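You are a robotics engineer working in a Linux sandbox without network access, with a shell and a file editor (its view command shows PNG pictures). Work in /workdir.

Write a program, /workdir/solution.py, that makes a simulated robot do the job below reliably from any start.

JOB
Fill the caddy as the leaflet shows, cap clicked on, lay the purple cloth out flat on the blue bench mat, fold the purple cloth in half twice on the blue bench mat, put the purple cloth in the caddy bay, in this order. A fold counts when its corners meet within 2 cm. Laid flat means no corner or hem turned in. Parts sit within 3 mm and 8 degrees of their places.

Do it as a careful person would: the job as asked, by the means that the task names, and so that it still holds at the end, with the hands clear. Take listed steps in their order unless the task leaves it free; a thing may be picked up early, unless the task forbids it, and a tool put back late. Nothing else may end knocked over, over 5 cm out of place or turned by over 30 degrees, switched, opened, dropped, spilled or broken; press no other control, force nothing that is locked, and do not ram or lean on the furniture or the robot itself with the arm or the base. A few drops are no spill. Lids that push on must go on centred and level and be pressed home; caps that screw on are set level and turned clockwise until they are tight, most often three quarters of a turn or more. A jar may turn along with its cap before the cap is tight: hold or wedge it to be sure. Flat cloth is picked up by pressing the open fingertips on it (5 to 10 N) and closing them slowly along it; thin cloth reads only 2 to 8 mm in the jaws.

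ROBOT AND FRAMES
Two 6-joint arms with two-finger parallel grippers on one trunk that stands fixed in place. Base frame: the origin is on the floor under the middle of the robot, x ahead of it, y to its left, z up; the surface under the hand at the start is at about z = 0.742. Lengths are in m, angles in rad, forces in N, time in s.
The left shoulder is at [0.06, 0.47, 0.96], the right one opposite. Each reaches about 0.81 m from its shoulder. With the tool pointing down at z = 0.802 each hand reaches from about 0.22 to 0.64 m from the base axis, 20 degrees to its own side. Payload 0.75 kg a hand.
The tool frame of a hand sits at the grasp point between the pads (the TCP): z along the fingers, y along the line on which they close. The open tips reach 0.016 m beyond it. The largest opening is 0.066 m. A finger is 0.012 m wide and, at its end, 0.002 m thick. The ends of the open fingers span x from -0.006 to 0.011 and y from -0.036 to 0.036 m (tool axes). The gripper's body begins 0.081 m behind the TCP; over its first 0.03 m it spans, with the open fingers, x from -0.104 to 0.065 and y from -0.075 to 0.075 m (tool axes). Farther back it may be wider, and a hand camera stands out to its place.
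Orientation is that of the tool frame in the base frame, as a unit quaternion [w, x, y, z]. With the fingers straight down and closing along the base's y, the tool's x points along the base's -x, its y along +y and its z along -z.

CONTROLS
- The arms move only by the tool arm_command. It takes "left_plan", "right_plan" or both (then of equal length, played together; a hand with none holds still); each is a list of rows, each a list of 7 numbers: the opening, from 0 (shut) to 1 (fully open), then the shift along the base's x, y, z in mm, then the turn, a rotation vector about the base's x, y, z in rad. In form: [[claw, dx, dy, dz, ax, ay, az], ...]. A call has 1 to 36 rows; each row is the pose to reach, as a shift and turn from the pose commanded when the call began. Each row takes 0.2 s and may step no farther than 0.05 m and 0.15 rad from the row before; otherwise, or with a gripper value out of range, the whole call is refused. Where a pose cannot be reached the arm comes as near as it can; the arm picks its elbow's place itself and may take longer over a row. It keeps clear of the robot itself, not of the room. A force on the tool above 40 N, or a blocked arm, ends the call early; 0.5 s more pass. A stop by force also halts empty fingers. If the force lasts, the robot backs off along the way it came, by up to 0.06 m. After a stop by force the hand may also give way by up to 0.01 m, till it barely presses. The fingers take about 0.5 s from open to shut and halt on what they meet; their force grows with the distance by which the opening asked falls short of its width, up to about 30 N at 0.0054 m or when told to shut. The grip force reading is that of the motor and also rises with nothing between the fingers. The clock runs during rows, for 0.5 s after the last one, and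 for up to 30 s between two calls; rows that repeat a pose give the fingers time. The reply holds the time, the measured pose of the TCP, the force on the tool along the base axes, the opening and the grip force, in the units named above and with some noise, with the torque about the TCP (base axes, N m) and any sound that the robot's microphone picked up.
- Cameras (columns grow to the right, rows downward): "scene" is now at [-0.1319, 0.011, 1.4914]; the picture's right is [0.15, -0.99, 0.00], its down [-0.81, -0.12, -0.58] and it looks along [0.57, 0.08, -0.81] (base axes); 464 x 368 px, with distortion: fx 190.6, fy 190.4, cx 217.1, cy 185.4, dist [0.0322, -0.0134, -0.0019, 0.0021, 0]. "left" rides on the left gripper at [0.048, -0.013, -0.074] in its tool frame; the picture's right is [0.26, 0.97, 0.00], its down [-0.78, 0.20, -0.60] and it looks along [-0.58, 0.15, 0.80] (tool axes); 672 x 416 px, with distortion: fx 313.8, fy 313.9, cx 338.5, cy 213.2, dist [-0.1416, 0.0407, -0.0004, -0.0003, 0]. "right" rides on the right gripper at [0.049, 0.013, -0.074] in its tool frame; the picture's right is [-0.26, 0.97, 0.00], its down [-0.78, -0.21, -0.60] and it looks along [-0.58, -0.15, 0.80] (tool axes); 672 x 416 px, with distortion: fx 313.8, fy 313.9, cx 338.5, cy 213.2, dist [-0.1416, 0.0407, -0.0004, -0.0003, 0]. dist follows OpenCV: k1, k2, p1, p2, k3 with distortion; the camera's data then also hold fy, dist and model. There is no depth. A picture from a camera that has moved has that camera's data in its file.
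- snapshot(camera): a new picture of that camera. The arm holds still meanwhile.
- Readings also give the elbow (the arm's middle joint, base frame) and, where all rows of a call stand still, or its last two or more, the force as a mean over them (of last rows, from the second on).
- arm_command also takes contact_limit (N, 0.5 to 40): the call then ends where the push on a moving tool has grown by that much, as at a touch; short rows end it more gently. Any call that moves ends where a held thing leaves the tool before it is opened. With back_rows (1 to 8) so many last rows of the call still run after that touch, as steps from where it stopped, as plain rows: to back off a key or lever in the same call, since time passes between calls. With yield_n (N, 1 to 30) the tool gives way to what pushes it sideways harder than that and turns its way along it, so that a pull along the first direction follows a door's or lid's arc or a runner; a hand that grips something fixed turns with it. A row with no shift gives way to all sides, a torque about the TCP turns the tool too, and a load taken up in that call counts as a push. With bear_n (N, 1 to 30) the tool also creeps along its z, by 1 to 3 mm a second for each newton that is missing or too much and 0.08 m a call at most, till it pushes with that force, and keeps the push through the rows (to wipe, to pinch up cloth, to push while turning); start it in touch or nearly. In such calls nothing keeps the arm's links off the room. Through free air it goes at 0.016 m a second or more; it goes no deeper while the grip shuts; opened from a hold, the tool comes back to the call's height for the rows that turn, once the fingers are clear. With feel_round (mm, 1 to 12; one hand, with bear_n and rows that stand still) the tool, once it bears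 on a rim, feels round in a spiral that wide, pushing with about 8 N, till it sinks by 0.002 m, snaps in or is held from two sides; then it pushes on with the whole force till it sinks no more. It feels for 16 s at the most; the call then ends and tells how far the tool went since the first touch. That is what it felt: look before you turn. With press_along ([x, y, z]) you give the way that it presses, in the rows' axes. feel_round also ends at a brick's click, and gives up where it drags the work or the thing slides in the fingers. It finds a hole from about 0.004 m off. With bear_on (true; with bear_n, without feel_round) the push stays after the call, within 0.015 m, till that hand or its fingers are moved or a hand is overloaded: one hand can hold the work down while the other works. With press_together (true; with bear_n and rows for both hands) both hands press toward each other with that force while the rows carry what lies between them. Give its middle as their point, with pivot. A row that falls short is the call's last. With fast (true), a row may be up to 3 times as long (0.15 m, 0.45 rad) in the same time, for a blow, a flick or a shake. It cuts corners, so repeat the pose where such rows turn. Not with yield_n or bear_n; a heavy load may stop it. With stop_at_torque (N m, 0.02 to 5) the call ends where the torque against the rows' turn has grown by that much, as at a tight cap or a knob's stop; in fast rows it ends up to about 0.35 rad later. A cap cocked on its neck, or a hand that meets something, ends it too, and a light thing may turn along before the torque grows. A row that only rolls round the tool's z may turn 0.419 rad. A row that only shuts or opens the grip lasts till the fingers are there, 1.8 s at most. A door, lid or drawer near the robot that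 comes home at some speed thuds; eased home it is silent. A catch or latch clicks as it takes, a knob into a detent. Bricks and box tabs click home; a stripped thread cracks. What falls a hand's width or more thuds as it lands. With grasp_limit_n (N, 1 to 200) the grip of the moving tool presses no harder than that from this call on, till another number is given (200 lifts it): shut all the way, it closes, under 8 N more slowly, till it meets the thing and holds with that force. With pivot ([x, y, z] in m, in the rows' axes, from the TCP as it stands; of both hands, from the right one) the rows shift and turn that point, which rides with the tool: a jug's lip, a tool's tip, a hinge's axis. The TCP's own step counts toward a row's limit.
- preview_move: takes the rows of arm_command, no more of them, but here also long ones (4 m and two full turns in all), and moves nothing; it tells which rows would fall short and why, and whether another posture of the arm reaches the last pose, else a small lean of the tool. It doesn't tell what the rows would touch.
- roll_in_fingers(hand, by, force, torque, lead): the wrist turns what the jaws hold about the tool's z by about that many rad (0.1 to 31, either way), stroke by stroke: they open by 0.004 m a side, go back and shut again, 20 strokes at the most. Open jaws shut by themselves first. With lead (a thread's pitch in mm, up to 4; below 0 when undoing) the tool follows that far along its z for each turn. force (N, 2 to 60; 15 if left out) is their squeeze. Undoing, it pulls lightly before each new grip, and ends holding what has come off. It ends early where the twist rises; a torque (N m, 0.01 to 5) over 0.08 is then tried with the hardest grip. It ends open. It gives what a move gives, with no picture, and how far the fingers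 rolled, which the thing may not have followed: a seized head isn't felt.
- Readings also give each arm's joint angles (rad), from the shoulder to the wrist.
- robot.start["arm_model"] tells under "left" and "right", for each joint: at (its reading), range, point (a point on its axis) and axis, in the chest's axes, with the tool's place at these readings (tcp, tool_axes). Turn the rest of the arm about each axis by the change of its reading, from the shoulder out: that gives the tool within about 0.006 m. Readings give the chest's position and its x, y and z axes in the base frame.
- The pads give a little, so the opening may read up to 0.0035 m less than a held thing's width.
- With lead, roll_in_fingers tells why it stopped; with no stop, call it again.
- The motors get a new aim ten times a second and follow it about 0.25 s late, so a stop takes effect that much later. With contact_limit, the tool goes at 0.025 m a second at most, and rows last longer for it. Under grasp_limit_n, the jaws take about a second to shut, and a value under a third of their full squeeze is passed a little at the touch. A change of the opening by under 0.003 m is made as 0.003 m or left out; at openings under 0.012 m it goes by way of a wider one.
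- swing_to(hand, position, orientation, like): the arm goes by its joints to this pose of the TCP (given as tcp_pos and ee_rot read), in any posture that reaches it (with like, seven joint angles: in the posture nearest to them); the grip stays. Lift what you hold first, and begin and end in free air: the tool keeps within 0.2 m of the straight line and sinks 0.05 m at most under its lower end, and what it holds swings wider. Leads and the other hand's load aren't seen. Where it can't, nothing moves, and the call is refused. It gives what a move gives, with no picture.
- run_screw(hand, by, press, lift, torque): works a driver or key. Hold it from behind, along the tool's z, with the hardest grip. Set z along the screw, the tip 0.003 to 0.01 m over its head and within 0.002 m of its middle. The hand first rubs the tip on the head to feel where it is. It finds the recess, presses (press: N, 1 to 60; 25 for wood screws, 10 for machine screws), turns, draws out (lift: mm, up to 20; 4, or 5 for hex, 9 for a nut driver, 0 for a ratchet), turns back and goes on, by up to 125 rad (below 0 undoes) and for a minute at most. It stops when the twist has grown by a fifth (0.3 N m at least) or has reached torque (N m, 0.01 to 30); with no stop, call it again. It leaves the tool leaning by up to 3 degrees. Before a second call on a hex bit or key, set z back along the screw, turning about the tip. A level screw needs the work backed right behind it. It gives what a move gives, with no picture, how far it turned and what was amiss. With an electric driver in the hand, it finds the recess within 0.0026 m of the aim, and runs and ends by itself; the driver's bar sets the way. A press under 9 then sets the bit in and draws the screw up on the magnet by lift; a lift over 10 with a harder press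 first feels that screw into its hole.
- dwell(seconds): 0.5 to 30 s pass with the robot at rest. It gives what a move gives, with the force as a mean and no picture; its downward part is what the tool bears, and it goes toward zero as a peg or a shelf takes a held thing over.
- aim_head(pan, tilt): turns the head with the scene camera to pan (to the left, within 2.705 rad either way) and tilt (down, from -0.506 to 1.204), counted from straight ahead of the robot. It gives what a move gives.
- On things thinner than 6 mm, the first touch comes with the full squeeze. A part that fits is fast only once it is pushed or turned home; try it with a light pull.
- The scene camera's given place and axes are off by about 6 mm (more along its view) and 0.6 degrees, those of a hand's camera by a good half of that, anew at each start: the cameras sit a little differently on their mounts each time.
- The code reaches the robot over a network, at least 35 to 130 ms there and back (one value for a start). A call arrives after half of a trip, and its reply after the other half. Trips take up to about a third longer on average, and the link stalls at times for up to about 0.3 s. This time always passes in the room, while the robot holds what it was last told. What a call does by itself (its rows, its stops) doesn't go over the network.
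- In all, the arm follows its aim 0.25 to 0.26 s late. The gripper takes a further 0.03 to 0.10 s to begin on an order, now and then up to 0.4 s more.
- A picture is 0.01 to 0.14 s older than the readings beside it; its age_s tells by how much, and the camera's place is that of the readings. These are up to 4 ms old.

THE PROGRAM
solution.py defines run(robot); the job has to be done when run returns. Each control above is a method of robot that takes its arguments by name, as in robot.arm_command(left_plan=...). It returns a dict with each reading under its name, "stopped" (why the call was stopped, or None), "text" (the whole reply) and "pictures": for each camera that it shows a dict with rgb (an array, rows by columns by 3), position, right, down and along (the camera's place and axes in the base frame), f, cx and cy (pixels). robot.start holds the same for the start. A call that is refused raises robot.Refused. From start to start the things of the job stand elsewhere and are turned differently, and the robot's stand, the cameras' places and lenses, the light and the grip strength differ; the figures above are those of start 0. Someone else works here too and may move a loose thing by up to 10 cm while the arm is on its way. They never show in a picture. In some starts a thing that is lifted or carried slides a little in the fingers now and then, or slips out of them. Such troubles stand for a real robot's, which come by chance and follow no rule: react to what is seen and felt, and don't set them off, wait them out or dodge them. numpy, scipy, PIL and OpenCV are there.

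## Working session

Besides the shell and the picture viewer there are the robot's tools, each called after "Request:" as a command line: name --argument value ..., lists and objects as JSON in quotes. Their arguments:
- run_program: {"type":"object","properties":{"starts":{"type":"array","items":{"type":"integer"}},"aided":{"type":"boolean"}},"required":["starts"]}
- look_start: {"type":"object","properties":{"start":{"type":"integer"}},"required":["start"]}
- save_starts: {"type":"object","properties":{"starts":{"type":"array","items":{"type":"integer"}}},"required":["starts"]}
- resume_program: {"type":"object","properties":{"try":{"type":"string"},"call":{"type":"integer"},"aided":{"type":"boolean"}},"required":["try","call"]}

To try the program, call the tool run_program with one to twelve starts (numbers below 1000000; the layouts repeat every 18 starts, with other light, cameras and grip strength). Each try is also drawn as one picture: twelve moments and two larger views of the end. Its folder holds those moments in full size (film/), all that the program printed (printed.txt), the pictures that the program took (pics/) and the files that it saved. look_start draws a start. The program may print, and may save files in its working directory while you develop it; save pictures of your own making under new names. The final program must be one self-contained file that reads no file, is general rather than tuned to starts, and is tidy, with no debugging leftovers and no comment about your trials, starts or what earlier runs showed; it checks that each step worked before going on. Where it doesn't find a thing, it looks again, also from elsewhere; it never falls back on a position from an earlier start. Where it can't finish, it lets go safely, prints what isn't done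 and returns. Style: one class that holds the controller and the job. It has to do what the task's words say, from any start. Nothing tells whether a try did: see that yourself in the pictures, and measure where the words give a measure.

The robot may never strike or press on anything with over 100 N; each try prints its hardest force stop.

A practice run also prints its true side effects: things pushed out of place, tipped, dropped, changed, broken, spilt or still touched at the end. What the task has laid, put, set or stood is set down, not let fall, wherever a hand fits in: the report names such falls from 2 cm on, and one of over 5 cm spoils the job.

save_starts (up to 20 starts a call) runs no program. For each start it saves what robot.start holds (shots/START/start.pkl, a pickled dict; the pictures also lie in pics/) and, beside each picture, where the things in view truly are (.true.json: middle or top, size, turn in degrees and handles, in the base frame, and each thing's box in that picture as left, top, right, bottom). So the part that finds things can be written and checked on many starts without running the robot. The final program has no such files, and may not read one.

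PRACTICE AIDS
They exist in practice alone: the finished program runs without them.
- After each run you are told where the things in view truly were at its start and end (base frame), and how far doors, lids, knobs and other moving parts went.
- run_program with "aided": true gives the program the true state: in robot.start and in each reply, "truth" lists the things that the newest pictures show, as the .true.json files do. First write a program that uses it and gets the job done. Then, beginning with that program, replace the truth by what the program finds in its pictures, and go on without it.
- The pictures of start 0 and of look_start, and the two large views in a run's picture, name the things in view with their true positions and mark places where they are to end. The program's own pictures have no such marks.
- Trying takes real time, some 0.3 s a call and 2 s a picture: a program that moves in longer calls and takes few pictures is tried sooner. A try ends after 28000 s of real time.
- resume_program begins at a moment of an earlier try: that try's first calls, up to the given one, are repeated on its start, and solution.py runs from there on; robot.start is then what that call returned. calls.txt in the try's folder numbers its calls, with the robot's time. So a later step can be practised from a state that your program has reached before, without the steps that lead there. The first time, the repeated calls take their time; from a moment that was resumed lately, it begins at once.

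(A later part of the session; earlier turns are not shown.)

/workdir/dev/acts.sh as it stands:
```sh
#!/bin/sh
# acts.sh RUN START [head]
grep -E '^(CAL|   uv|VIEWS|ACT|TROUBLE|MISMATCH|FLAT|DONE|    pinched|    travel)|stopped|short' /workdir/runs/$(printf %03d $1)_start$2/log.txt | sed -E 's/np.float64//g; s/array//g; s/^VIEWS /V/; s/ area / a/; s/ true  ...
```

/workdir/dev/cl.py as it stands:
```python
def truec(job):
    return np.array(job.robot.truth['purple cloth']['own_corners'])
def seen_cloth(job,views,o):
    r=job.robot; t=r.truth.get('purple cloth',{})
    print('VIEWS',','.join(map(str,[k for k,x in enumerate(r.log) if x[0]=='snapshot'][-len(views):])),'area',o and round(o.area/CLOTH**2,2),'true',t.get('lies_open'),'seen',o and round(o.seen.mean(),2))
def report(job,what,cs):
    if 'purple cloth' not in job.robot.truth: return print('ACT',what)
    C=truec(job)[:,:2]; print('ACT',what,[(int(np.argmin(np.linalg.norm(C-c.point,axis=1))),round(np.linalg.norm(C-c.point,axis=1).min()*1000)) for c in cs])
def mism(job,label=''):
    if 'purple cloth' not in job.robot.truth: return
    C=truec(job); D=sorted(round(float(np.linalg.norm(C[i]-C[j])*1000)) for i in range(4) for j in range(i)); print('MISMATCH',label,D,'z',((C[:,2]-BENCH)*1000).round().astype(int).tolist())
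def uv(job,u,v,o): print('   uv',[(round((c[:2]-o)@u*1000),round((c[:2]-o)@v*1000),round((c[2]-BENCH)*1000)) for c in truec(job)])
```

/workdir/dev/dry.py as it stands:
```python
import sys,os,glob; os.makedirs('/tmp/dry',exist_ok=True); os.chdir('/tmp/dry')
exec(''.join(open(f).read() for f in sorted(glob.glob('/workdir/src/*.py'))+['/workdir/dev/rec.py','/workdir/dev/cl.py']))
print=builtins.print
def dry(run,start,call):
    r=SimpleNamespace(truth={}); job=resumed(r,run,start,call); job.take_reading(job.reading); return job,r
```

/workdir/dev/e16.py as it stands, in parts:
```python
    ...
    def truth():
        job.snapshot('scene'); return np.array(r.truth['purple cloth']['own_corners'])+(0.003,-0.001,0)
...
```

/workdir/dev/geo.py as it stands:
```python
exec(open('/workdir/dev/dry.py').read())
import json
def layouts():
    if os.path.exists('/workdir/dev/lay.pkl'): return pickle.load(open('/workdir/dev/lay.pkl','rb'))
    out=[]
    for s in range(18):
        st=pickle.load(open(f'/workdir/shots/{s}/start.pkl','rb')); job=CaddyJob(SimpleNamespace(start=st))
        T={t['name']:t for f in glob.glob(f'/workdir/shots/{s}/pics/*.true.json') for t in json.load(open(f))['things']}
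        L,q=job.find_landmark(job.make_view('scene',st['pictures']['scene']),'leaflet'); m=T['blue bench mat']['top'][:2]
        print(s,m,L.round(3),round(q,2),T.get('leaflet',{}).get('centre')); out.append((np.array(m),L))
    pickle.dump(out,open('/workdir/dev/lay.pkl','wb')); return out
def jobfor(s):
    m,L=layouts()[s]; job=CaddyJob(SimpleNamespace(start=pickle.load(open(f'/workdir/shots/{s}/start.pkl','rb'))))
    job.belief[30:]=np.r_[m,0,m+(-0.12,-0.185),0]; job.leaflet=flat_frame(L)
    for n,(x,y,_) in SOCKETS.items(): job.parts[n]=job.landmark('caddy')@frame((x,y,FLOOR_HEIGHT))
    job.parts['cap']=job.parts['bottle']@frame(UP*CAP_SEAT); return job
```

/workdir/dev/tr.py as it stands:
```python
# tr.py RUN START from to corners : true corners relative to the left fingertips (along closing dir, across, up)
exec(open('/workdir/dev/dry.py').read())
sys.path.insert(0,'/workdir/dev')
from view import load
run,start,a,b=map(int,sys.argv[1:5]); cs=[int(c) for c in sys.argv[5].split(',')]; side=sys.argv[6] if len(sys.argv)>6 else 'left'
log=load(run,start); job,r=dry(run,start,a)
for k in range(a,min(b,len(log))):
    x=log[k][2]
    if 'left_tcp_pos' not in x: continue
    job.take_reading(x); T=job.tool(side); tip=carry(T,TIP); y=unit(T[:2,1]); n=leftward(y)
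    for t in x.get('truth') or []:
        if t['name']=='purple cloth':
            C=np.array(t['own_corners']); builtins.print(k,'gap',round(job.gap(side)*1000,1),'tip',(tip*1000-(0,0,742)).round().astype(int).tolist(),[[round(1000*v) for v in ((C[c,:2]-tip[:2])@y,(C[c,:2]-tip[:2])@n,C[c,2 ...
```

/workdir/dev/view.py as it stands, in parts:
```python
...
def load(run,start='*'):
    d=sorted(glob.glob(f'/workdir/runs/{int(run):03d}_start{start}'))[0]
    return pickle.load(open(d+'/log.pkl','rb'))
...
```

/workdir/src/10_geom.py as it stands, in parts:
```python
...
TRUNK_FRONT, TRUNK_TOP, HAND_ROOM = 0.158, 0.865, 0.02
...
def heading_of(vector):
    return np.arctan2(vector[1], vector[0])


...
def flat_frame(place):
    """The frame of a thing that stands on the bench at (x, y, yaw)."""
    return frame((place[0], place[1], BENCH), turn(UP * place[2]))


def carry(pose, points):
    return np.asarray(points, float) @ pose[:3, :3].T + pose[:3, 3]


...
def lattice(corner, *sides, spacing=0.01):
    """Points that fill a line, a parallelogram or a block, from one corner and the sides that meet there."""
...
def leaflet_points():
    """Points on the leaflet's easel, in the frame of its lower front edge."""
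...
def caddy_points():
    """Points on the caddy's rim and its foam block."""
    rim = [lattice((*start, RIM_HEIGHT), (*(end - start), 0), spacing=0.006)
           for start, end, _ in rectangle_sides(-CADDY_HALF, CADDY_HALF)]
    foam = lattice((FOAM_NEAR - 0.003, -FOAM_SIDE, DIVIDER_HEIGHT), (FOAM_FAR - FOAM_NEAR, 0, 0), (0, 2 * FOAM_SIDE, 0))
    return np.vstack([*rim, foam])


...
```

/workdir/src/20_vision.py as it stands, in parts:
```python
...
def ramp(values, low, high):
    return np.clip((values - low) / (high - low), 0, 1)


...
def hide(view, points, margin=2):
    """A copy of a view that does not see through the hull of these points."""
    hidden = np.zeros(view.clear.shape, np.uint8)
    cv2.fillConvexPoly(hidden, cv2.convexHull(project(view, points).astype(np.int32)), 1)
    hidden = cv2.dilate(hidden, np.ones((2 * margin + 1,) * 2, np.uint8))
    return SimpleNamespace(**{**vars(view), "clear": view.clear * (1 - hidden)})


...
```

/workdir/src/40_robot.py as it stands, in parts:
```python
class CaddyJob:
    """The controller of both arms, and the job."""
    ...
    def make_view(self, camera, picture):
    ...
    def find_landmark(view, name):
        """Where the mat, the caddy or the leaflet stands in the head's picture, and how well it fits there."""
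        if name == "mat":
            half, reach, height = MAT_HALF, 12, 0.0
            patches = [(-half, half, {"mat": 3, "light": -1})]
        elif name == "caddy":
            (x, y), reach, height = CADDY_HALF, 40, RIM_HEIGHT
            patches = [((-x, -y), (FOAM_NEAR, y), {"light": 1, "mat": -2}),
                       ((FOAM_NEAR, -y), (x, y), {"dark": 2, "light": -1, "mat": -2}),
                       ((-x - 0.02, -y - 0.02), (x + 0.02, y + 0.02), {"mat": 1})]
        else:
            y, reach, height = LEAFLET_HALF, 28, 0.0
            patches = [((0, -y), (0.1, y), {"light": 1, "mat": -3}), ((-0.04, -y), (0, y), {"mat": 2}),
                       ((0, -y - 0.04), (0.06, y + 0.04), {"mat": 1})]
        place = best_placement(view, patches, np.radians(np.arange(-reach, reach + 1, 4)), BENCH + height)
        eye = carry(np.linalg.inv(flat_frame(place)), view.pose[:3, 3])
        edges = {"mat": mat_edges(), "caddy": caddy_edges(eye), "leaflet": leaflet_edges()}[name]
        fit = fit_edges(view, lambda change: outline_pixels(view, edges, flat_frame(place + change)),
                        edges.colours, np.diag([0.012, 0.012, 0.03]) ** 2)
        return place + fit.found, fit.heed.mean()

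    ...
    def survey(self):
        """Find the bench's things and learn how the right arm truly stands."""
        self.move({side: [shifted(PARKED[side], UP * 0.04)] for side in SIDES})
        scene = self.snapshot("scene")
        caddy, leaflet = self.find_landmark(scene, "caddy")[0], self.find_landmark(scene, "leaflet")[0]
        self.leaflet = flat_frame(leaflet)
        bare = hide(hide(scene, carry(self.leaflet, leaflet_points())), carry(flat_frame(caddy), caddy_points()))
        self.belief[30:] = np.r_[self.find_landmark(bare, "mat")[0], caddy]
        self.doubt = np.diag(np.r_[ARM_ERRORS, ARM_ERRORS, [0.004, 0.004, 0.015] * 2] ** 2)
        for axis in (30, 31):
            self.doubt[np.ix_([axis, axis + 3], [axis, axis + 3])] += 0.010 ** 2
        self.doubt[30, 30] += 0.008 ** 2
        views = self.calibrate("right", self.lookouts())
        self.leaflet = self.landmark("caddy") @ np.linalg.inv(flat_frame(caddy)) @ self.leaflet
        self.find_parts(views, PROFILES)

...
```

Request:
run_program --starts '[55,56,59,65]' --aided true

```text
start 55: the program ran to its end; ended at 400 s after 153 calls; force stops 0; side effects: none; picture: runs/067_start55/film.png
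truly, at the start (base frame, m): screen cleaner bottle middle [0.648, -0.327, 0.791], turned -80.0 degrees; swab tube middle [0.531, -0.343, 0.784], turned -100.0 degrees; dust brush middle [0.499, -0.453, 0.793], turned -108.0 degrees; spray cap middle [0.611, -0.434, 0.756], turned 99.0 degrees; purple cloth middle [0.441, 0.315, 0.755], its own corners [[0.45, 0.382, 0.748], [0.411, 0.316, 0.741], [0.44, 0.197, 0.741], [0.53, 0.372, 0.741]], 24% lying open; blue bench mat top [0.455, -0.15, 0.742], turned -90.0 degrees; caddy bay top [0.301, -0.335, 0.746], turned -90.0 degrees; cleaning caddy middle [0.335, -0.335, 0.757], turned -90.0 degrees; slim battery middle [0.53, -0.665, 0.756], turned -90.0 degrees
truly, at the end (base frame, m): screen cleaner bottle middle [0.648, -0.327, 0.791], turned -80.0 degrees; swab tube middle [0.531, -0.343, 0.784], turned -100.0 degrees; dust brush middle [0.499, -0.453, 0.793], turned -108.0 degrees; spray cap middle [0.611, -0.434, 0.756], turned 99.0 degrees; purple cloth middle [0.282, -0.35, 0.754], its own corners [[0.305, -0.274, 0.747], [0.341, -0.257, 0.75], [0.349, -0.257, 0.754], [0.303, -0.276, 0.749]], 27% lying open; blue bench mat top [0.455, -0.15, 0.742], turned -90.0 degrees; caddy bay top [0.301, -0.335, 0.746], turned -90.0 degrees; cleaning caddy middle [0.335, -0.335, 0.757], turned -90.0 degrees; red scrap tray middle [0.38, 0.57, 0.754], turned -90.0 degrees; grey bumper middle [0.314, 0.795, 0.771], turned -90.0 degrees; phone bezel middle [0.38, 0.795, 0.77], turned -90.0 degrees; cracked display middle [0.38, 0.795, 0.768], turned -90.0 degrees; rugged phone body middle [0.38, 0.795, 0.763], turned -90.0 degrees; orange bumper middle [0.446, 0.795, 0.771], turned -90.0 degrees

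start 56: the program ran to its end; ended at 489 s after 160 calls; force stops 0; side effects: none; picture: runs/067_start56/film.png
truly, at the start (base frame, m): screen cleaner bottle middle [0.666, -0.368, 0.791], turned 75.0 degrees; swab tube middle [0.611, -0.436, 0.784], turned -158.0 degrees; dust brush middle [0.513, -0.465, 0.793], turned -114.0 degrees; spray cap middle [0.558, -0.4, 0.756], turned -14.0 degrees; purple cloth middle [0.383, 0.35, 0.755], its own corners [[0.433, 0.406, 0.746], [0.349, 0.379, 0.741], [0.28, 0.267, 0.741], [0.486, 0.322, 0.741]], 26% lying open; blue bench mat top [0.455, -0.15, 0.742], turned -90.0 degrees; caddy bay top [0.301, -0.335, 0.746], turned -90.0 degrees; cleaning caddy middle [0.335, -0.335, 0.757], turned -90.0 degrees; leaflet middle [0.657, -0.084, 0.875], turned -105.0 degrees; slim battery middle [0.53, -0.665, 0.756], turned -90.0 degrees
truly, at the end (base frame, m): screen cleaner bottle middle [0.666, -0.368, 0.791], turned 75.0 degrees; swab tube middle [0.611, -0.436, 0.784], turned -158.0 degrees; dust brush middle [0.513, -0.465, 0.793], turned -114.0 degrees; spray cap middle [0.558, -0.4, 0.756], turned -14.0 degrees; purple cloth middle [0.348, 0.092, 0.755], its own corners [[0.412, 0.141, 0.764], [0.365, 0.169, 0.743], [0.329, -0.095, 0.743], [0.315, 0.157, 0.755]], 35% lying open; blue bench mat top [0.455, -0.15, 0.742], turned -90.0 degrees; caddy bay top [0.301, -0.335, 0.746], turned -90.0 degrees; cleaning caddy middle [0.335, -0.335, 0.757], turned -90.0 degrees; leaflet middle [0.657, -0.084, 0.875], turned -105.0 degrees; back cover middle [0.385, -0.755, 0.748], turned -95.0 degrees; slim battery middle [0.53, -0.665, 0.756], turned -90.0 degrees; main board middle [0.53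, -0.755, 0.756], turned -90.0 degrees; board rest middle [0.53, -0.755, 0.747], turned -90.0 degrees
<run_path>.Trouble: the cloth does not lie flat on the mat

start 59: the program ran to its end; ended at 217 s after 80 calls; force stops 0; side effects: none; picture: runs/067_start59/film.png
truly, at the start (base frame, m): screen cleaner bottle middle [0.647, -0.424, 0.791], turned -117.0 degrees; swab tube middle [0.618, -0.549, 0.784], turned -84.0 degrees; dust brush middle [0.651, -0.476, 0.793], turned -113.0 degrees; spray cap middle [0.559, -0.263, 0.756], turned 166.0 degrees; purple cloth middle [0.451, 0.186, 0.754], its own corners [[0.46, 0.247, 0.744], [0.408, 0.181, 0.741], [0.442, 0.055, 0.743], [0.541, 0.257, 0.741]], 29% lying open; blue bench mat top [0.555, -0.25, 0.742], turned -90.0 degrees; caddy bay top [0.401, -0.435, 0.746], turned -90.0 degrees; cleaning caddy middle [0.435, -0.435, 0.757], turned -90.0 degrees
truly, at the end (base frame, m): screen cleaner bottle middle [0.647, -0.424, 0.791], turned -117.0 degrees; swab tube middle [0.618, -0.549, 0.784], turned -84.0 degrees; dust brush middle [0.651, -0.476, 0.793], turned -113.0 degrees; spray cap middle [0.559, -0.263, 0.756], turned 166.0 degrees; purple cloth middle [0.459, -0.085, 0.747], its own corners [[0.382, 0.043, 0.745], [0.31, -0.21, 0.747], [0.581, -0.23, 0.743], [0.581, 0.054, 0.743]], 84% lying open; blue bench mat top [0.555, -0.25, 0.742], turned -90.0 degrees; caddy bay top [0.401, -0.435, 0.746], turned -90.0 degrees; cleaning caddy middle [0.435, -0.435, 0.757], turned -90.0 degrees
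<run_path>.Trouble: the cloth does not lie flat on the mat

start 65: the program ran to its end; ended at 543 s after 217 calls; force stops 0; side effects: none; picture: runs/067_start65/film.png
truly, at the start (base frame, m): screen cleaner bottle middle [0.661, -0.244, 0.791], turned 107.0 degrees; swab tube middle [0.62, -0.195, 0.784], turned 104.0 degrees; dust brush middle [0.663, -0.35, 0.793], turned -111.0 degrees; spray cap middle [0.616, -0.41, 0.756], turned -122.0 degrees; purple cloth middle [0.493, 0.431, 0.755], its own corners [[0.548, 0.485, 0.748], [0.464, 0.466, 0.741], [0.383, 0.352, 0.741], [0.604, 0.406, 0.741]], 30% lying open; blue bench mat top [0.555, -0.1, 0.742], turned -90.0 degrees; caddy bay top [0.401, -0.285, 0.746], turned -90.0 degrees; cleaning caddy middle [0.435, -0.285, 0.757], turned -90.0 degrees
truly, at the end (base frame, m): swab tube middle [0.62, -0.195, 0.784], turned 104.0 degrees; spray cap middle [0.616, -0.41, 0.756], turned -122.0 degrees; purple cloth middle [0.476, -0.012, 0.75], its own corners [[0.551, -0.142, 0.743], [0.334, -0.123, 0.757], [0.386, 0.063, 0.756], [0.583, 0.073, 0.776]], 59% lying open; blue bench mat top [0.555, -0.1, 0.742], turned -90.0 degrees; caddy bay top [0.401, -0.285, 0.746], turned -90.0 degrees; cleaning caddy middle [0.435, -0.285, 0.757], turned -90.0 degrees; leaflet middle [0.821, -0.093, 0.875], turned -91.0 degrees
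<run_path>.Trouble: the cloth does not lie flat on the mat
```

```bash
cd /workdir; for s in 55 56 59 65; do echo == $s; sh dev/acts.sh 67 $s 99 90; done
```

```text
== 55
CAL right [763, 756, 754, 758, 757] 761|CAL left [353, 363, 370, 360] 385
V25,27 a0.22 t0.24|DRAG [(2, 1)]|p [0.0026]
V40,42 a0.36 t0.37|HANG 0.40 [(2, 6), (3, 4)]|    travel 14 0.022 0.025|spare 0.08|p [0.0023, 0.003]
V58,60 a0.86 t0.82|HANG 1.48 [(0, 1), (1, 1)]|spare 0.08|p scoop 0.0023|p scoop 0.0017
V87,89 a1.02 t1.0|FLAT? [299 299 299 299.] [3.4 2.6 5.1 3.5]|DONE flat [[14, 2], [1, 2], [-2, -3], [6, -3]] [15 11  1  1.]|p [0.0026, 0.0026]|MISMATCH half 0.303 0.134 [3, 6, 292, 293, 296, 297] z [1, 2, 4, 1]|p scoop 0.0023
V128,130 a0.3 t0.3|MISMATCH packet [7, 18, 29, 34, 44, 49] z [1, 4, 15, 2]|   uv [(0, 6, 1), (29, -1, 4), (42, 5, 15), (-5, 2, 2)]|p scoop 0.005|MISMATCH scooped [7, 16, 37, 41, 47, 51] z [1, 2, 15, 1]|MISMATCH laid [3, 9, 40, 43, 48, 50] z [5, 9, 12, 7]|   uv [(-1, 61, 5), (35, 79, 9), (43, 78, 12), (-3, 59, 7)]
V151,153 a0.28 t0.27|MISMATCH stowed [3, 9, 40, 42, 48, 50] z [5, 8, 12, 7]|   uv [(1, 63, 5), (37, 80, 8), (45, 80, 12), (-1, 61, 7)]|
== 56
CAL right [716, 333, 713, 711, 710] 717|CAL left [411, 404, 412, 413] 428
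V25,27 a0.25 t0.26|DRAG [(2, 2)]|p [0.0024]
V40,42 a0.35 t0.36|HANG 0.33 [(1, 41), (2, 25)]|spare 0.01|#51 HL|p [0.004, 0.0024]
V60,62 a0.39 t0.38|HANG 0.19 [(3, 2), (2, 7)]|spare 0.01|p [0.0032, 0.0018]
V77,79 a0.38 t0.37|HANG 0.25 [(2, 9), (3, 36)]|spare 0.03|p [0.003, 0.0022]
V95,97 a0.74 t0.72|DRAG [(0, 2)]|p [0.0022]
V110,112 a0.45 t0.45|HANG 0.14 [(3, 29), (0, 4)]|spare 0.01|#119 HL|#120 HL|p [0.004, 0.0036]
V129,131 a0.43 t0.42|DRAG [(2, 3)]|p [0.0025]
V144,146 a0.41 t0.4|DRAG [(2, 5)]|p [0.0022]|
== 59
CAL right [763, 767, 773, 779, 782] 776|CAL left [448, 465, 472, 475] 484
V25,27 a0.27 t0.29|DRAG [(2, 7)]|p [0.0023]
V40,42 a0.4 t0.42|HANG 0.70 [(2, 5), (3, 2)]|    travel 15 0.019 0.025|spare 0.03|p [0.0023, 0.0023]
V58,60 a0.84 t0.84|T:no corner of the cloth can be reached
V62,64 a0.84 t0.84|T:no corner of the cloth can be reached
V66,68 a0.84 t0.84|T:no corner of the cloth can be reached
V70,72 a0.85 t0.84|T:no corner of the cloth can be reached
V74,76 a0.84 t0.84|T:no corner of the cloth can be reached
V78,80 a0.84 t0.84|T:no corner of the cloth can be reached|
== 65
CAL right [788, 790, 794, 794, 790] 792|CAL left [517, 530, 534, 535] 548
V25,27 a0.29 t0.3|DRAG [(2, 5)]|p [0.0027]
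V40,42 a0.44 t0.45|HANG 0.38 [(2, 24), (3, 4)]|spare 0.03|p [0.0024, 0.002]
V58,60 a0.84 t0.83|HANG 1.55 [(0, 6), (1, 5)]|spare 0.03|p scoop 0.002|p scoop 0.0022
V89,91 a0.89 t0.88|HANG 0.64 [(3, 6), (2, 4)]|spare 0.03|p scoop 0.002|p scoop 0.0019
V125,127 a0.89 t0.88|HANG 1.59 [(0, 6), (1, 4)]|spare 0.03|p scoop 0.002|#146 HL|p scoop 0.002
V156,158 a0.79 t0.79|HANG 1.09 [(3, 20), (2, 18)]|spare 0.03|p scoop 0.0029|p scoop 0.0024
V185,187 a0.81 t0.79|DRAG [(0, 21)]|p [0.0027]
V201,203 a0.56 t0.56|HANG 0.14 [(3, 26), (0, 9)]|spare 0.03|#210 HL|#211 HL|p [0.0022, 0.0024]|
```

```bash
cd /workdir; python3 dev/ortho.py 4 67:55:87,89 67:55:128,130 67:55:151,153 67:56:40,42 67:56:95,97 67:59:40,42 67:59:58,60 67:65:58,60 67:65:89,91 67:65:125,127 67:65:156,158 67:65:201,203 >/dev/null
```

```text
(no output)
```

View /workdir/pics/a.png

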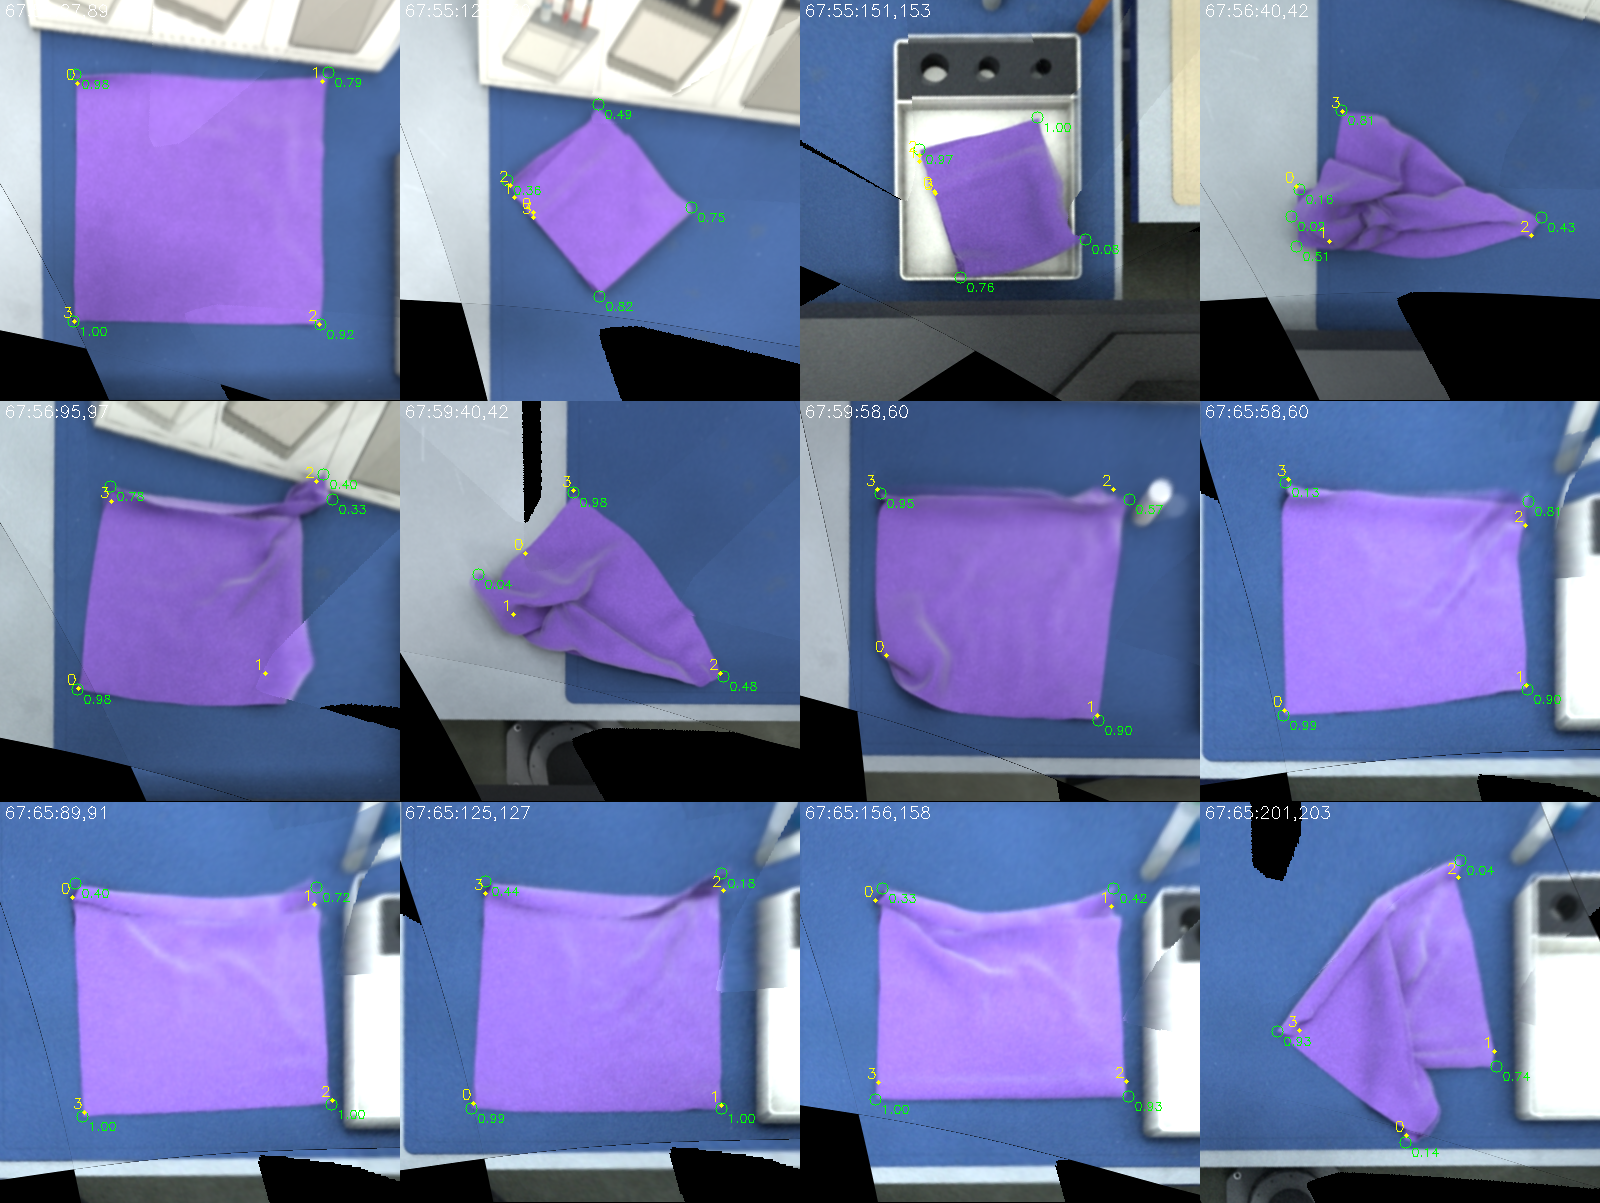

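```bash
cd /workdir; grep -A4 'pinched scoop' runs/067_start65/log.txt | grep ' l n=.* r n=' | sed -E 's/ t=[0-9.]+ arm_command//; s/ w=.*//' | cut -c1-190 | head -4; cd dev; python3 tr.py 67 65 66 76 0,1 right | cut -c1-100;  python3 tr.py 67 65 82 88 0,1 left| cut -c1-100; python3 tr.py 67 65 82 88 0,1 right| cut -c1-100; python3 tr.py 67 55 118 128 1,2 | cut -c1-100
```

```text
  #83 l n=36 p=[0.4741, 0.1257, 0.8378] F=[-1.9, 1.7, 1.1] gap=0.002 gf=31.1 r n=36 p=[0.4703, -0.1359, 0.8383] F=[-2.4, -2.2, 2.4] gap=0.0022 gf=33.3 
  #84 l n=9 p=[0.5696, 0.1213, 0.7647] F=[-5.3, 2.6, 5.0] gap=0.0019 gf=30.7 r n=9 p=[0.5667, -0.1319, 0.7645] F=[-5.1, -2.2, 4.1] gap=0.002 gf=32.8 
  #85 l n=4 p=[0.5783, 0.1231, 0.7705] F=[0.4, -0.9, 4.6] gap=0.0299 gf=0.1 r n=4 p=[0.5751, -0.1335, 0.7695] F=[1.3, -0.2, 5.2] gap=0.0294 gf=0.0 
  #86 l n=7 p=[0.5795, 0.1249, 0.8354] F=[-0.6, 0.4, -2.5] gap=0.0301 gf=0.0 r n=7 p=[0.5761, -0.133, 0.8337] F=[0.2, 0.0, -1.7] gap=0.0301 gf=0.0 
66 gap 43.9 tip [356, -141, 54] [[36, -281, -53], [6, 9, -51]]
67 gap 43.9 tip [356, -141, 54] [[37, -281, -53], [6, 9, -51]]
68 gap 43.9 tip [357, -141, 54] [[36, -280, -53], [7, 9, -51]]
69 gap 43.9 tip [357, -141, 54] [[27, -282, -53], [7, 9, -51]]
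70 gap 43.9 tip [357, -141, 54] [[18, -281, -53], [7, 9, -51]]
71 gap 43.9 tip [357, -141, 54] [[13, -280, -52], [7, 9, -51]]
72 gap 43.9 tip [357, -141, 54] [[1, -278, -53], [8, 8, -51]]
73 gap 43.9 tip [357, -141, 54] [[-5, -281, -42], [9, 7, -51]]
74 gap 43.9 tip [364, -138, 13] [[0, -278, 0], [16, 10, -10]]
75 gap 44.0 tip [364, -139, 1] [[1, -278, 12], [16, 9, 2]]
82 gap 2.0 tip [358, 131, 16] [[6, 7, 0], [39, -274, 1]]
83 gap 2.0 tip [481, 136, 81] [[7, 8, -4], [1, -283, 3]]
84 gap 1.9 tip [578, 131, 10] [[7, 8, -6], [2, -274, 0]]
85 gap 29.9 tip [587, 133, 16] [[-4, 9, -14], [-9, -278, -11]]
86 gap 30.1 tip [587, 134, 80] [[-12, 9, -70], [-20, -281, -71]]
87 gap 30.1 tip [588, 134, 82] [[-13, 9, -72], [-21, -281, -73]]
82 gap 2.2 tip [392, -137, 12] [[22, -275, 4], [-1, 7, 5]]
83 gap 2.2 tip [480, -138, 82] [[-10, -282, -5], [0, 9, 2]]
84 gap 2.0 tip [578, -134, 10] [[-9, -273, -6], [1, 9, 0]]
85 gap 29.4 tip [587, -136, 15] [[4, -278, -13], [9, 9, -10]]
86 gap 30.1 tip [586, -134, 79] [[11, -277, -69], [19, 13, -70]]
87 gap 30.1 tip [303, -499, 273] [[644, -268, -263], [354, -262, -264]]
118 gap 2.3 tip [276, -36, 2] [[0, 7, 2], [1, 8, 3]]
119 gap 2.3 tip [279, -32, 6] [[1, 7, 2], [0, 8, 3]]
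120 gap 2.3 tip [368, 39, 101] [[0, 7, 3], [-1, 9, 4]]
122 gap 2.3 tip [452, 111, 17] [[0, 8, 4], [1, 9, 4]]
123 gap 14.2 tip [454, 115, 16] [[4, 6, 5], [-2, 0, 10]]
124 gap 14.2 tip [455, 115, 16] [[4, 6, 6], [-1, 0, 10]]
125 gap 14.2 tip [497, 143, 67] [[2, 19, -63], [16, 14, -52]]
126 gap 14.2 tip [499, 143, 71] [[1, 20, -67], [15, 15, -56]]
127 gap 66.0 tip [414, 132, 299] [[74, 25, -295], [89, 28, -284]]
```

```bash
cd /workdir/dev; cat > lf.py <<'E'
exec(open('/workdir/dev/dry.py').read())
for a in sys.argv[1:]:
    run,s=map(int,a.split(':')); job,r=dry(run,s,25); L=job.leaflet; t=r.truth.get('leaflet',{})
    print(a,L[:2,3].round(3),round(np.degrees(heading_of(L[:,0])),1),'centre',carry(L,(0.0965,0,0))[:2].round(3),t.get('centre'),t.get('turn'), job.belief[30:].round(3))
E
python3 lf.py 67:56 66:38 67:55 66:37 67:59 67:65 66:47; grep -n "def leaflet_edges" -A8 ../src/20_vision.py; cat ../src/20_vision.py | grep -n "^def "
```

```text
67:56 [ 0.557 -0.056] -14.8 centre [ 0.65  -0.081] [0.657, -0.084, 0.875] None [ 0.509 -0.152 -0.007  0.332 -0.336 -0.005]
66:38 [ 0.566 -0.06 ] -15.5 centre [ 0.659 -0.086] [0.657, -0.084, 0.875] None [ 0.454 -0.151 -0.006  0.332 -0.335 -0.004]
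67:55 [ 0.602 -0.008] -8.0 centre [ 0.698 -0.021] [0.69, -0.021, 0.875] None [ 0.46  -0.153 -0.001  0.34  -0.338  0.001]
66:37 [ 0.602 -0.009] -8.1 centre [ 0.698 -0.022] [0.69, -0.021, 0.875] None [ 0.46  -0.153 -0.002  0.34  -0.337 -0.   ]
67:59 [ 0.688 -0.276] -0.7 centre [ 0.784 -0.278] [0.792, -0.29, 0.875] None [ 0.551 -0.254 -0.007  0.43  -0.438 -0.006]
67:65 [ 0.711 -0.096] -0.1 centre [ 0.808 -0.097] [0.821, -0.093, 0.875] None [ 0.551 -0.099  0.003  0.432 -0.284  0.004]
66:47 [ 0.718 -0.093] 0.4 centre [ 0.815 -0.092] [0.821, -0.093, 0.875] None [ 0.55  -0.098  0.004  0.431 -0.284  0.006]
87:def leaflet_edges():
88-    left, right = np.array([0, LEAFLET_HALF, 0.002]), np.array([0, -LEAFLET_HALF, 0.002])
89-    corners = [right, right + LEAFLET_TOP, left + LEAFLET_TOP, left]
90-    return join_edges([(*segment(right, left, 0.012, 0.01), "mat")]
91-                      + [(*segment(*corners[index:index + 2], 0.015, 0.01), "light") for index in range(3)])
92-
93-
94-def part_edges(name, eye):
95-    """The rings and flanks of a part that show from a point in its frame."""
4:def project(view, points, pose=None):
19:def sample(image, pixels):
27:def ramp(values, low, high):
31:def colour_maps(rgb):
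51:def segment(start, end, spacing, trim=0.0):
59:def join_edges(pieces):
66:def mat_edges():
71:def caddy_edges(eye):
87:def leaflet_edges():
94:def part_edges(name, eye):
115:def finger_edges(gap):
125:def finger_mask(view, mount, gap, margin):
136:def edge_profiles(view, pixels, normals, colours, reach):
149:def fit_edges(view, place, colours, spread, noise=1.0):
195:def outline_pixels(view, edges, pose, camera=None):
200:def ground_grid(low, high, cell, height=BENCH):
206:def best_placement(view, patches, yaws, height=BENCH):
227:def hide(view, points, margin=2):
235:def part_likeness(views, name, feet, axes):
258:def fit_part(view, name, pose, spread):
```

```bash
cd /workdir; sed -n '31,50p;66,70p;149,234p' src/20_vision.py; cd dev; python3 view.py 67:56 2-2 1 900 >/dev/null
```

```text
def colour_maps(rgb):
    """How much each pixel looks like each of the job's colours, from 0 to 1."""
    red, green, blue = np.moveaxis(np.log(rgb + 8), -1, 0)
    value = rgb.max(-1)
    cool, leafy = blue - red, green - (red + blue) / 2
    on_mat = (cool > 0.48) & (np.abs(leafy + 0.025) < 0.095) & (value > 45)
    if on_mat.mean() > 0.01:
        value = value * 118 / np.median(value[on_mat])
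    grey = ramp(np.abs(cool), 0.42, 0.28) * ramp(np.abs(leafy), 0.16, 0.09)
    return {
        "mat": ramp(cool, 0.33, 0.48) * ramp(leafy, -0.20, -0.12) * ramp(leafy, 0.14, 0.07) * ramp(value, 30, 45),
        "purple": ramp(leafy, -0.10, -0.18) * ramp(blue - green, 0.15, 0.3) * ramp(red - green, -0.12, -0.02),
        "azure": ramp(cool, 0.6, 0.85) * ramp(leafy, 0.05, 0.13),
        "green": ramp(leafy, 0.2, 0.35) * ramp(green - blue, 0.1, 0.25),
        "orange": ramp(-cool, 0.55, 0.85) * ramp(green - blue, 0.15, 0.35),
        "light": grey * ramp(value, 65, 95),
        "dark": grey * ramp(value, 105, 80),
    }


def mat_edges():
    return join_edges([(*segment((*start, 0), (*end, 0), 0.015, 0.02), "mat")
                       for start, end, _ in rectangle_sides(-MAT_HALF, MAT_HALF)])


def fit_edges(view, place, colours, spread, noise=1.0):
    """Fit parameters of a known spread so that an outline lies on the picture's edges.

    place(parameters) gives the pixels of the outline's points and of points just ahead of them.
    """
    weights, random = np.linalg.inv(spread), np.random.default_rng(0)
    scale, found = np.linalg.cholesky(spread), np.zeros(len(spread))

    def linearised():
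        pixels, ahead = place(found)
        along = unit(ahead - pixels)
        normals = np.c_[along[:, 1], -along[:, 0]]
        return pixels, normals, np.einsum("ni,nij->nj", normals, slopes(lambda x: place(x)[0], found)[1])

    pixels, normals, gains = linearised()
    in_view = sample(view.clear, pixels) > 0.5
    doubt = np.percentile(np.linalg.norm(gains @ scale, axis=1)[in_view], 80) if in_view.any() else 0.0
    share = 1.0
    while doubt * share > 1.5:
        offsets, step, gate = edge_profiles(view, pixels, normals, colours, np.ceil(3.5 * doubt * share))
        blur = max(doubt * share * 0.3, 1.5)
        votes = np.tanh(gaussian_filter1d(np.tanh(step / 25) ** 2 * gate, blur, axis=1) * blur)
        tries = random.standard_normal((3000, len(found))) @ scale.T * share * random.uniform(0, 1.4, (3000, 1))
        index = np.clip(np.rint((tries @ gains.T - offsets[0]) * 2).astype(int), 0, len(offsets) - 1)
        cost = np.einsum("ni,ij,nj->n", found + tries, weights, found + tries)
        found = found + tries[np.argmax(votes[np.arange(len(pixels)), index].sum(1) - 0.15 * cost)]
        pixels, normals, gains = linearised()
        share *= 0.4
    for reach in (4, 3, 2):
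        offsets, step, gate = edge_profiles(view, pixels, normals, colours, reach)
        rows = np.arange(len(pixels))
        peak = np.clip(np.argmax(step * gate * np.exp(-(offsets / reach) ** 2 / 2), 1), 1, len(offsets) - 2)
        before, top, after = step[rows, peak - 1], step[rows, peak], step[rows, peak + 1]
        misses = offsets[peak] + np.clip((before - after) / np.minimum(before - 2 * top + after, -1e-6), -2, 2) / 4
        trust = ramp(top, 5, 14) * (gate[rows, peak] > 0.4) * (top >= 0.9 * np.maximum(before, after))
        change = np.zeros(len(found))
        for _ in range(6):
            heed = trust / (1 + ((misses - gains @ change) / (0.3 * reach)) ** 2) ** 2
            information = weights + gains.T @ (gains * heed[:, None]) / noise ** 2
            change = np.linalg.solve(information, gains.T @ (heed * misses) / noise ** 2 - weights @ found)
        found = found + change
        pixels, normals, gains = linearised()
    return SimpleNamespace(found=found, spread=np.linalg.inv(information), heed=heed, pixels=pixels,
                           in_view=sample(view.clear, pixels) > 0.5)


def outline_pixels(view, edges, pose, camera=None):
    return (project(view, carry(pose, edges.points), camera),
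            project(view, carry(pose, edges.points + 1e-4 * edges.directions), camera))


def ground_grid(low, high, cell, height=BENCH):
    """Points on a level plane; rows go along x, columns along y."""
    x, y = np.meshgrid(np.arange(low[0], high[0], cell), np.arange(low[1], high[1], cell), indexing="ij")
    return np.stack([x, y, np.full_like(x, height)], -1)


def best_placement(view, patches, yaws, height=BENCH):
    """Where on the bench a pattern of (low, high, {colour: weight}) rectangles fits best."""
    cell = 0.005
    grid = ground_grid((0.1, -0.9), (1.0, 0.7), cell, height)
    pixels = project(view, grid)
    radius = int(max(np.linalg.norm(corner) for patch in patches for corner in patch[:2]) / cell) + 1
    offsets = ground_grid((-radius * cell,) * 2, ((radius + 0.5) * cell,) * 2, cell, 0.0)
    best = (-np.inf, None)
    for yaw in yaws:
        local, score = (offsets @ turn(UP * yaw))[..., :2], 0.0
        for colour in {colour for patch in patches for colour in patch[2]}:
            kernel = sum(weights.get(colour, 0) * np.all((local >= low) & (local <= high), -1)
                         for low, high, weights in patches)
            score = score + cv2.filter2D(sample(view.maps[colour] * view.clear, pixels), -1,
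                                         kernel.astype(np.float32), borderType=cv2.BORDER_CONSTANT)
        if score.max() > best[0]:
            best = score.max(), np.r_[grid[np.unravel_index(score.argmax(), score.shape)][:2], yaw]
    return best[1]



def hide(view, points, margin=2):
    """A copy of a view that does not see through the hull of these points."""
    hidden = np.zeros(view.clear.shape, np.uint8)
    cv2.fillConvexPoly(hidden, cv2.convexHull(project(view, points).astype(np.int32)), 1)
    hidden = cv2.dilate(hidden, np.ones((2 * margin + 1,) * 2, np.uint8))
    return SimpleNamespace(**{**vars(view), "clear": view.clear * (1 - hidden)})
```

View /workdir/pics/a.png

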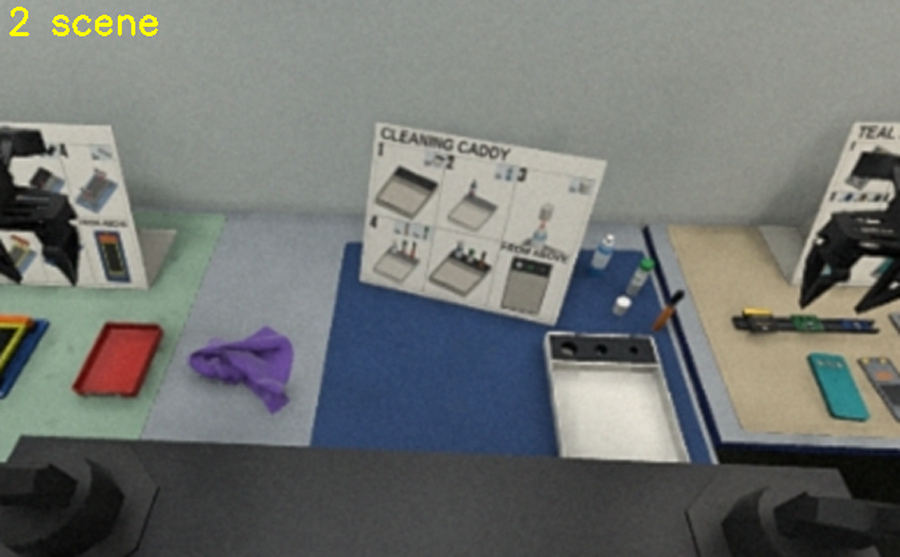

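```bash
cd /workdir; python3 - <<'E'
def sub(f,a,b,n=1):
    s=open(f).read(); assert a in s,(f,a); open(f,'w').write(s.replace(a,b,n))
sub('src/20_vision.py','''        "dark": grey * ramp(value, 105, 80),
''','''        "dark": grey * ramp(value, 105, 80),
        "any": np.ones_like(value),
''')
f='src/40_robot.py'
sub(f,'{"mat": 3, "light": -1}','{"mat": 3, "any": -1}')
sub(f,'''        bare = hide(hide(scene, carry(self.leaflet, leaflet_points())), carry(flat_frame(caddy), caddy_points()))
''','''        bare = hide(scene, lattice((TRUNK_FRONT + 0.01, -0.6, TRUNK_TOP), (-0.1, 0, 0), (0, 1.2, 0), spacing=0.1))
        bare = hide(hide(bare, carry(self.leaflet, leaflet_points())), carry(flat_frame(caddy), caddy_points()))
''')
E
cd dev; cat > lm.py <<'E'
exec(open('/workdir/dev/geo.py').read())
from view import load,rgb as _rgb
class Stop(Exception): pass
L=layouts(); seen=set()
for d in sorted(glob.glob('/workdir/runs/*_start*/log.pkl'))[::-1]:
    s=int(d.split('start')[1].split('/')[0])
    if s in seen: continue
    log=pickle.load(open(d,'rb'))
    if len(log)<3 or 'scene' not in log[2][2].get('pictures',{}) or log[2][2]['clock']>12 if len(log)>2 and 'clock' in log[2][2] else not(len(log)>2 and log[2][0]=='snapshot' and log[0][2]['clock']==0): continue
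    seen.add(s); st=pickle.load(open(f'/workdir/shots/{s%18}/start.pkl','rb')); job=CaddyJob(SimpleNamespace(start=st)); p=log[2][2]['pictures']['scene']
    job.move=lambda *a:None; job.snapshot=lambda c:job.make_view(c,dict(p,rgb=_rgb(p)))
    def cal(*a): raise Stop
    job.calibrate=cal
    try: job.survey()
    except Stop: pass
    m=L[s%18][0]; print(s,'mat',((job.belief[30:33]-(*m,0))*1000).round().astype(int),'caddy',((job.belief[33:]-(*(m+(-0.12,-0.185)),0))*1000).round().astype(int),'leaf',((job.leaflet[:2,3]-L[s%18][1][:2])*1000).round().astype(int))
E
python3 lm.py
```

```text
65 mat [-9 -6  2] caddy [ -8   3 -14] leaf [-11   6]
59 mat [ 2 18  8] caddy [ 8 11  7] leaf [21  5]
56 mat [-1  7  0] caddy [ 2  4 -6] leaf [-5  4]
55 mat [14 -8  1] caddy [ 11 -11   9] leaf [20 -5]
47 mat [ -7 -10   3] caddy [-5 -7 -1] leaf [-2  1]
41 mat [-1  2  2] caddy [ 6 -6  4] leaf [ 18 -13]
38 mat [13  6  0] caddy [ 7  1 -1] leaf [5 1]
37 mat [-6 -3 -8] caddy [ -6 -10  13] leaf [ 1 -2]
35 mat [-15  -1   5] caddy [-2 10 -1] leaf [-14  -4]
29 mat [-10   2   7] caddy [-9  6  0] leaf [-6 17]
23 mat [16  2 19] caddy [25 -4 17] leaf [36 -8]
20 mat [10  9  4] caddy [9 6 0] leaf [3 6]
19 mat [-3  1  6] caddy [  0   3 -10] leaf [10  4]
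5 mat [-9 12 -3] caddy [-10  15 -13] leaf [0 1]
2 mat [ 6  2 -2] caddy [ 7  0 -4] leaf [0 0]
17 mat [ 5 17 11] caddy [ 6 10 12] leaf [0 1]
11 mat [ -6 -11  -4] caddy [-5 -8 -4] leaf [0 0]
10 mat [ 9 10 14] caddy [15  6  5] leaf [-2 13]
1 mat [-17  -7  -8] caddy [ -9   1 -18] leaf [0 0]
16 mat [-10   7   5] caddy [-12   4   2] leaf [-18   0]
14 mat [ 0 10  8] caddy [1 7 3] leaf [0 1]
0 mat [ 3 -1 -1] caddy [ 7 -4 10] leaf [ 0 -1]
```

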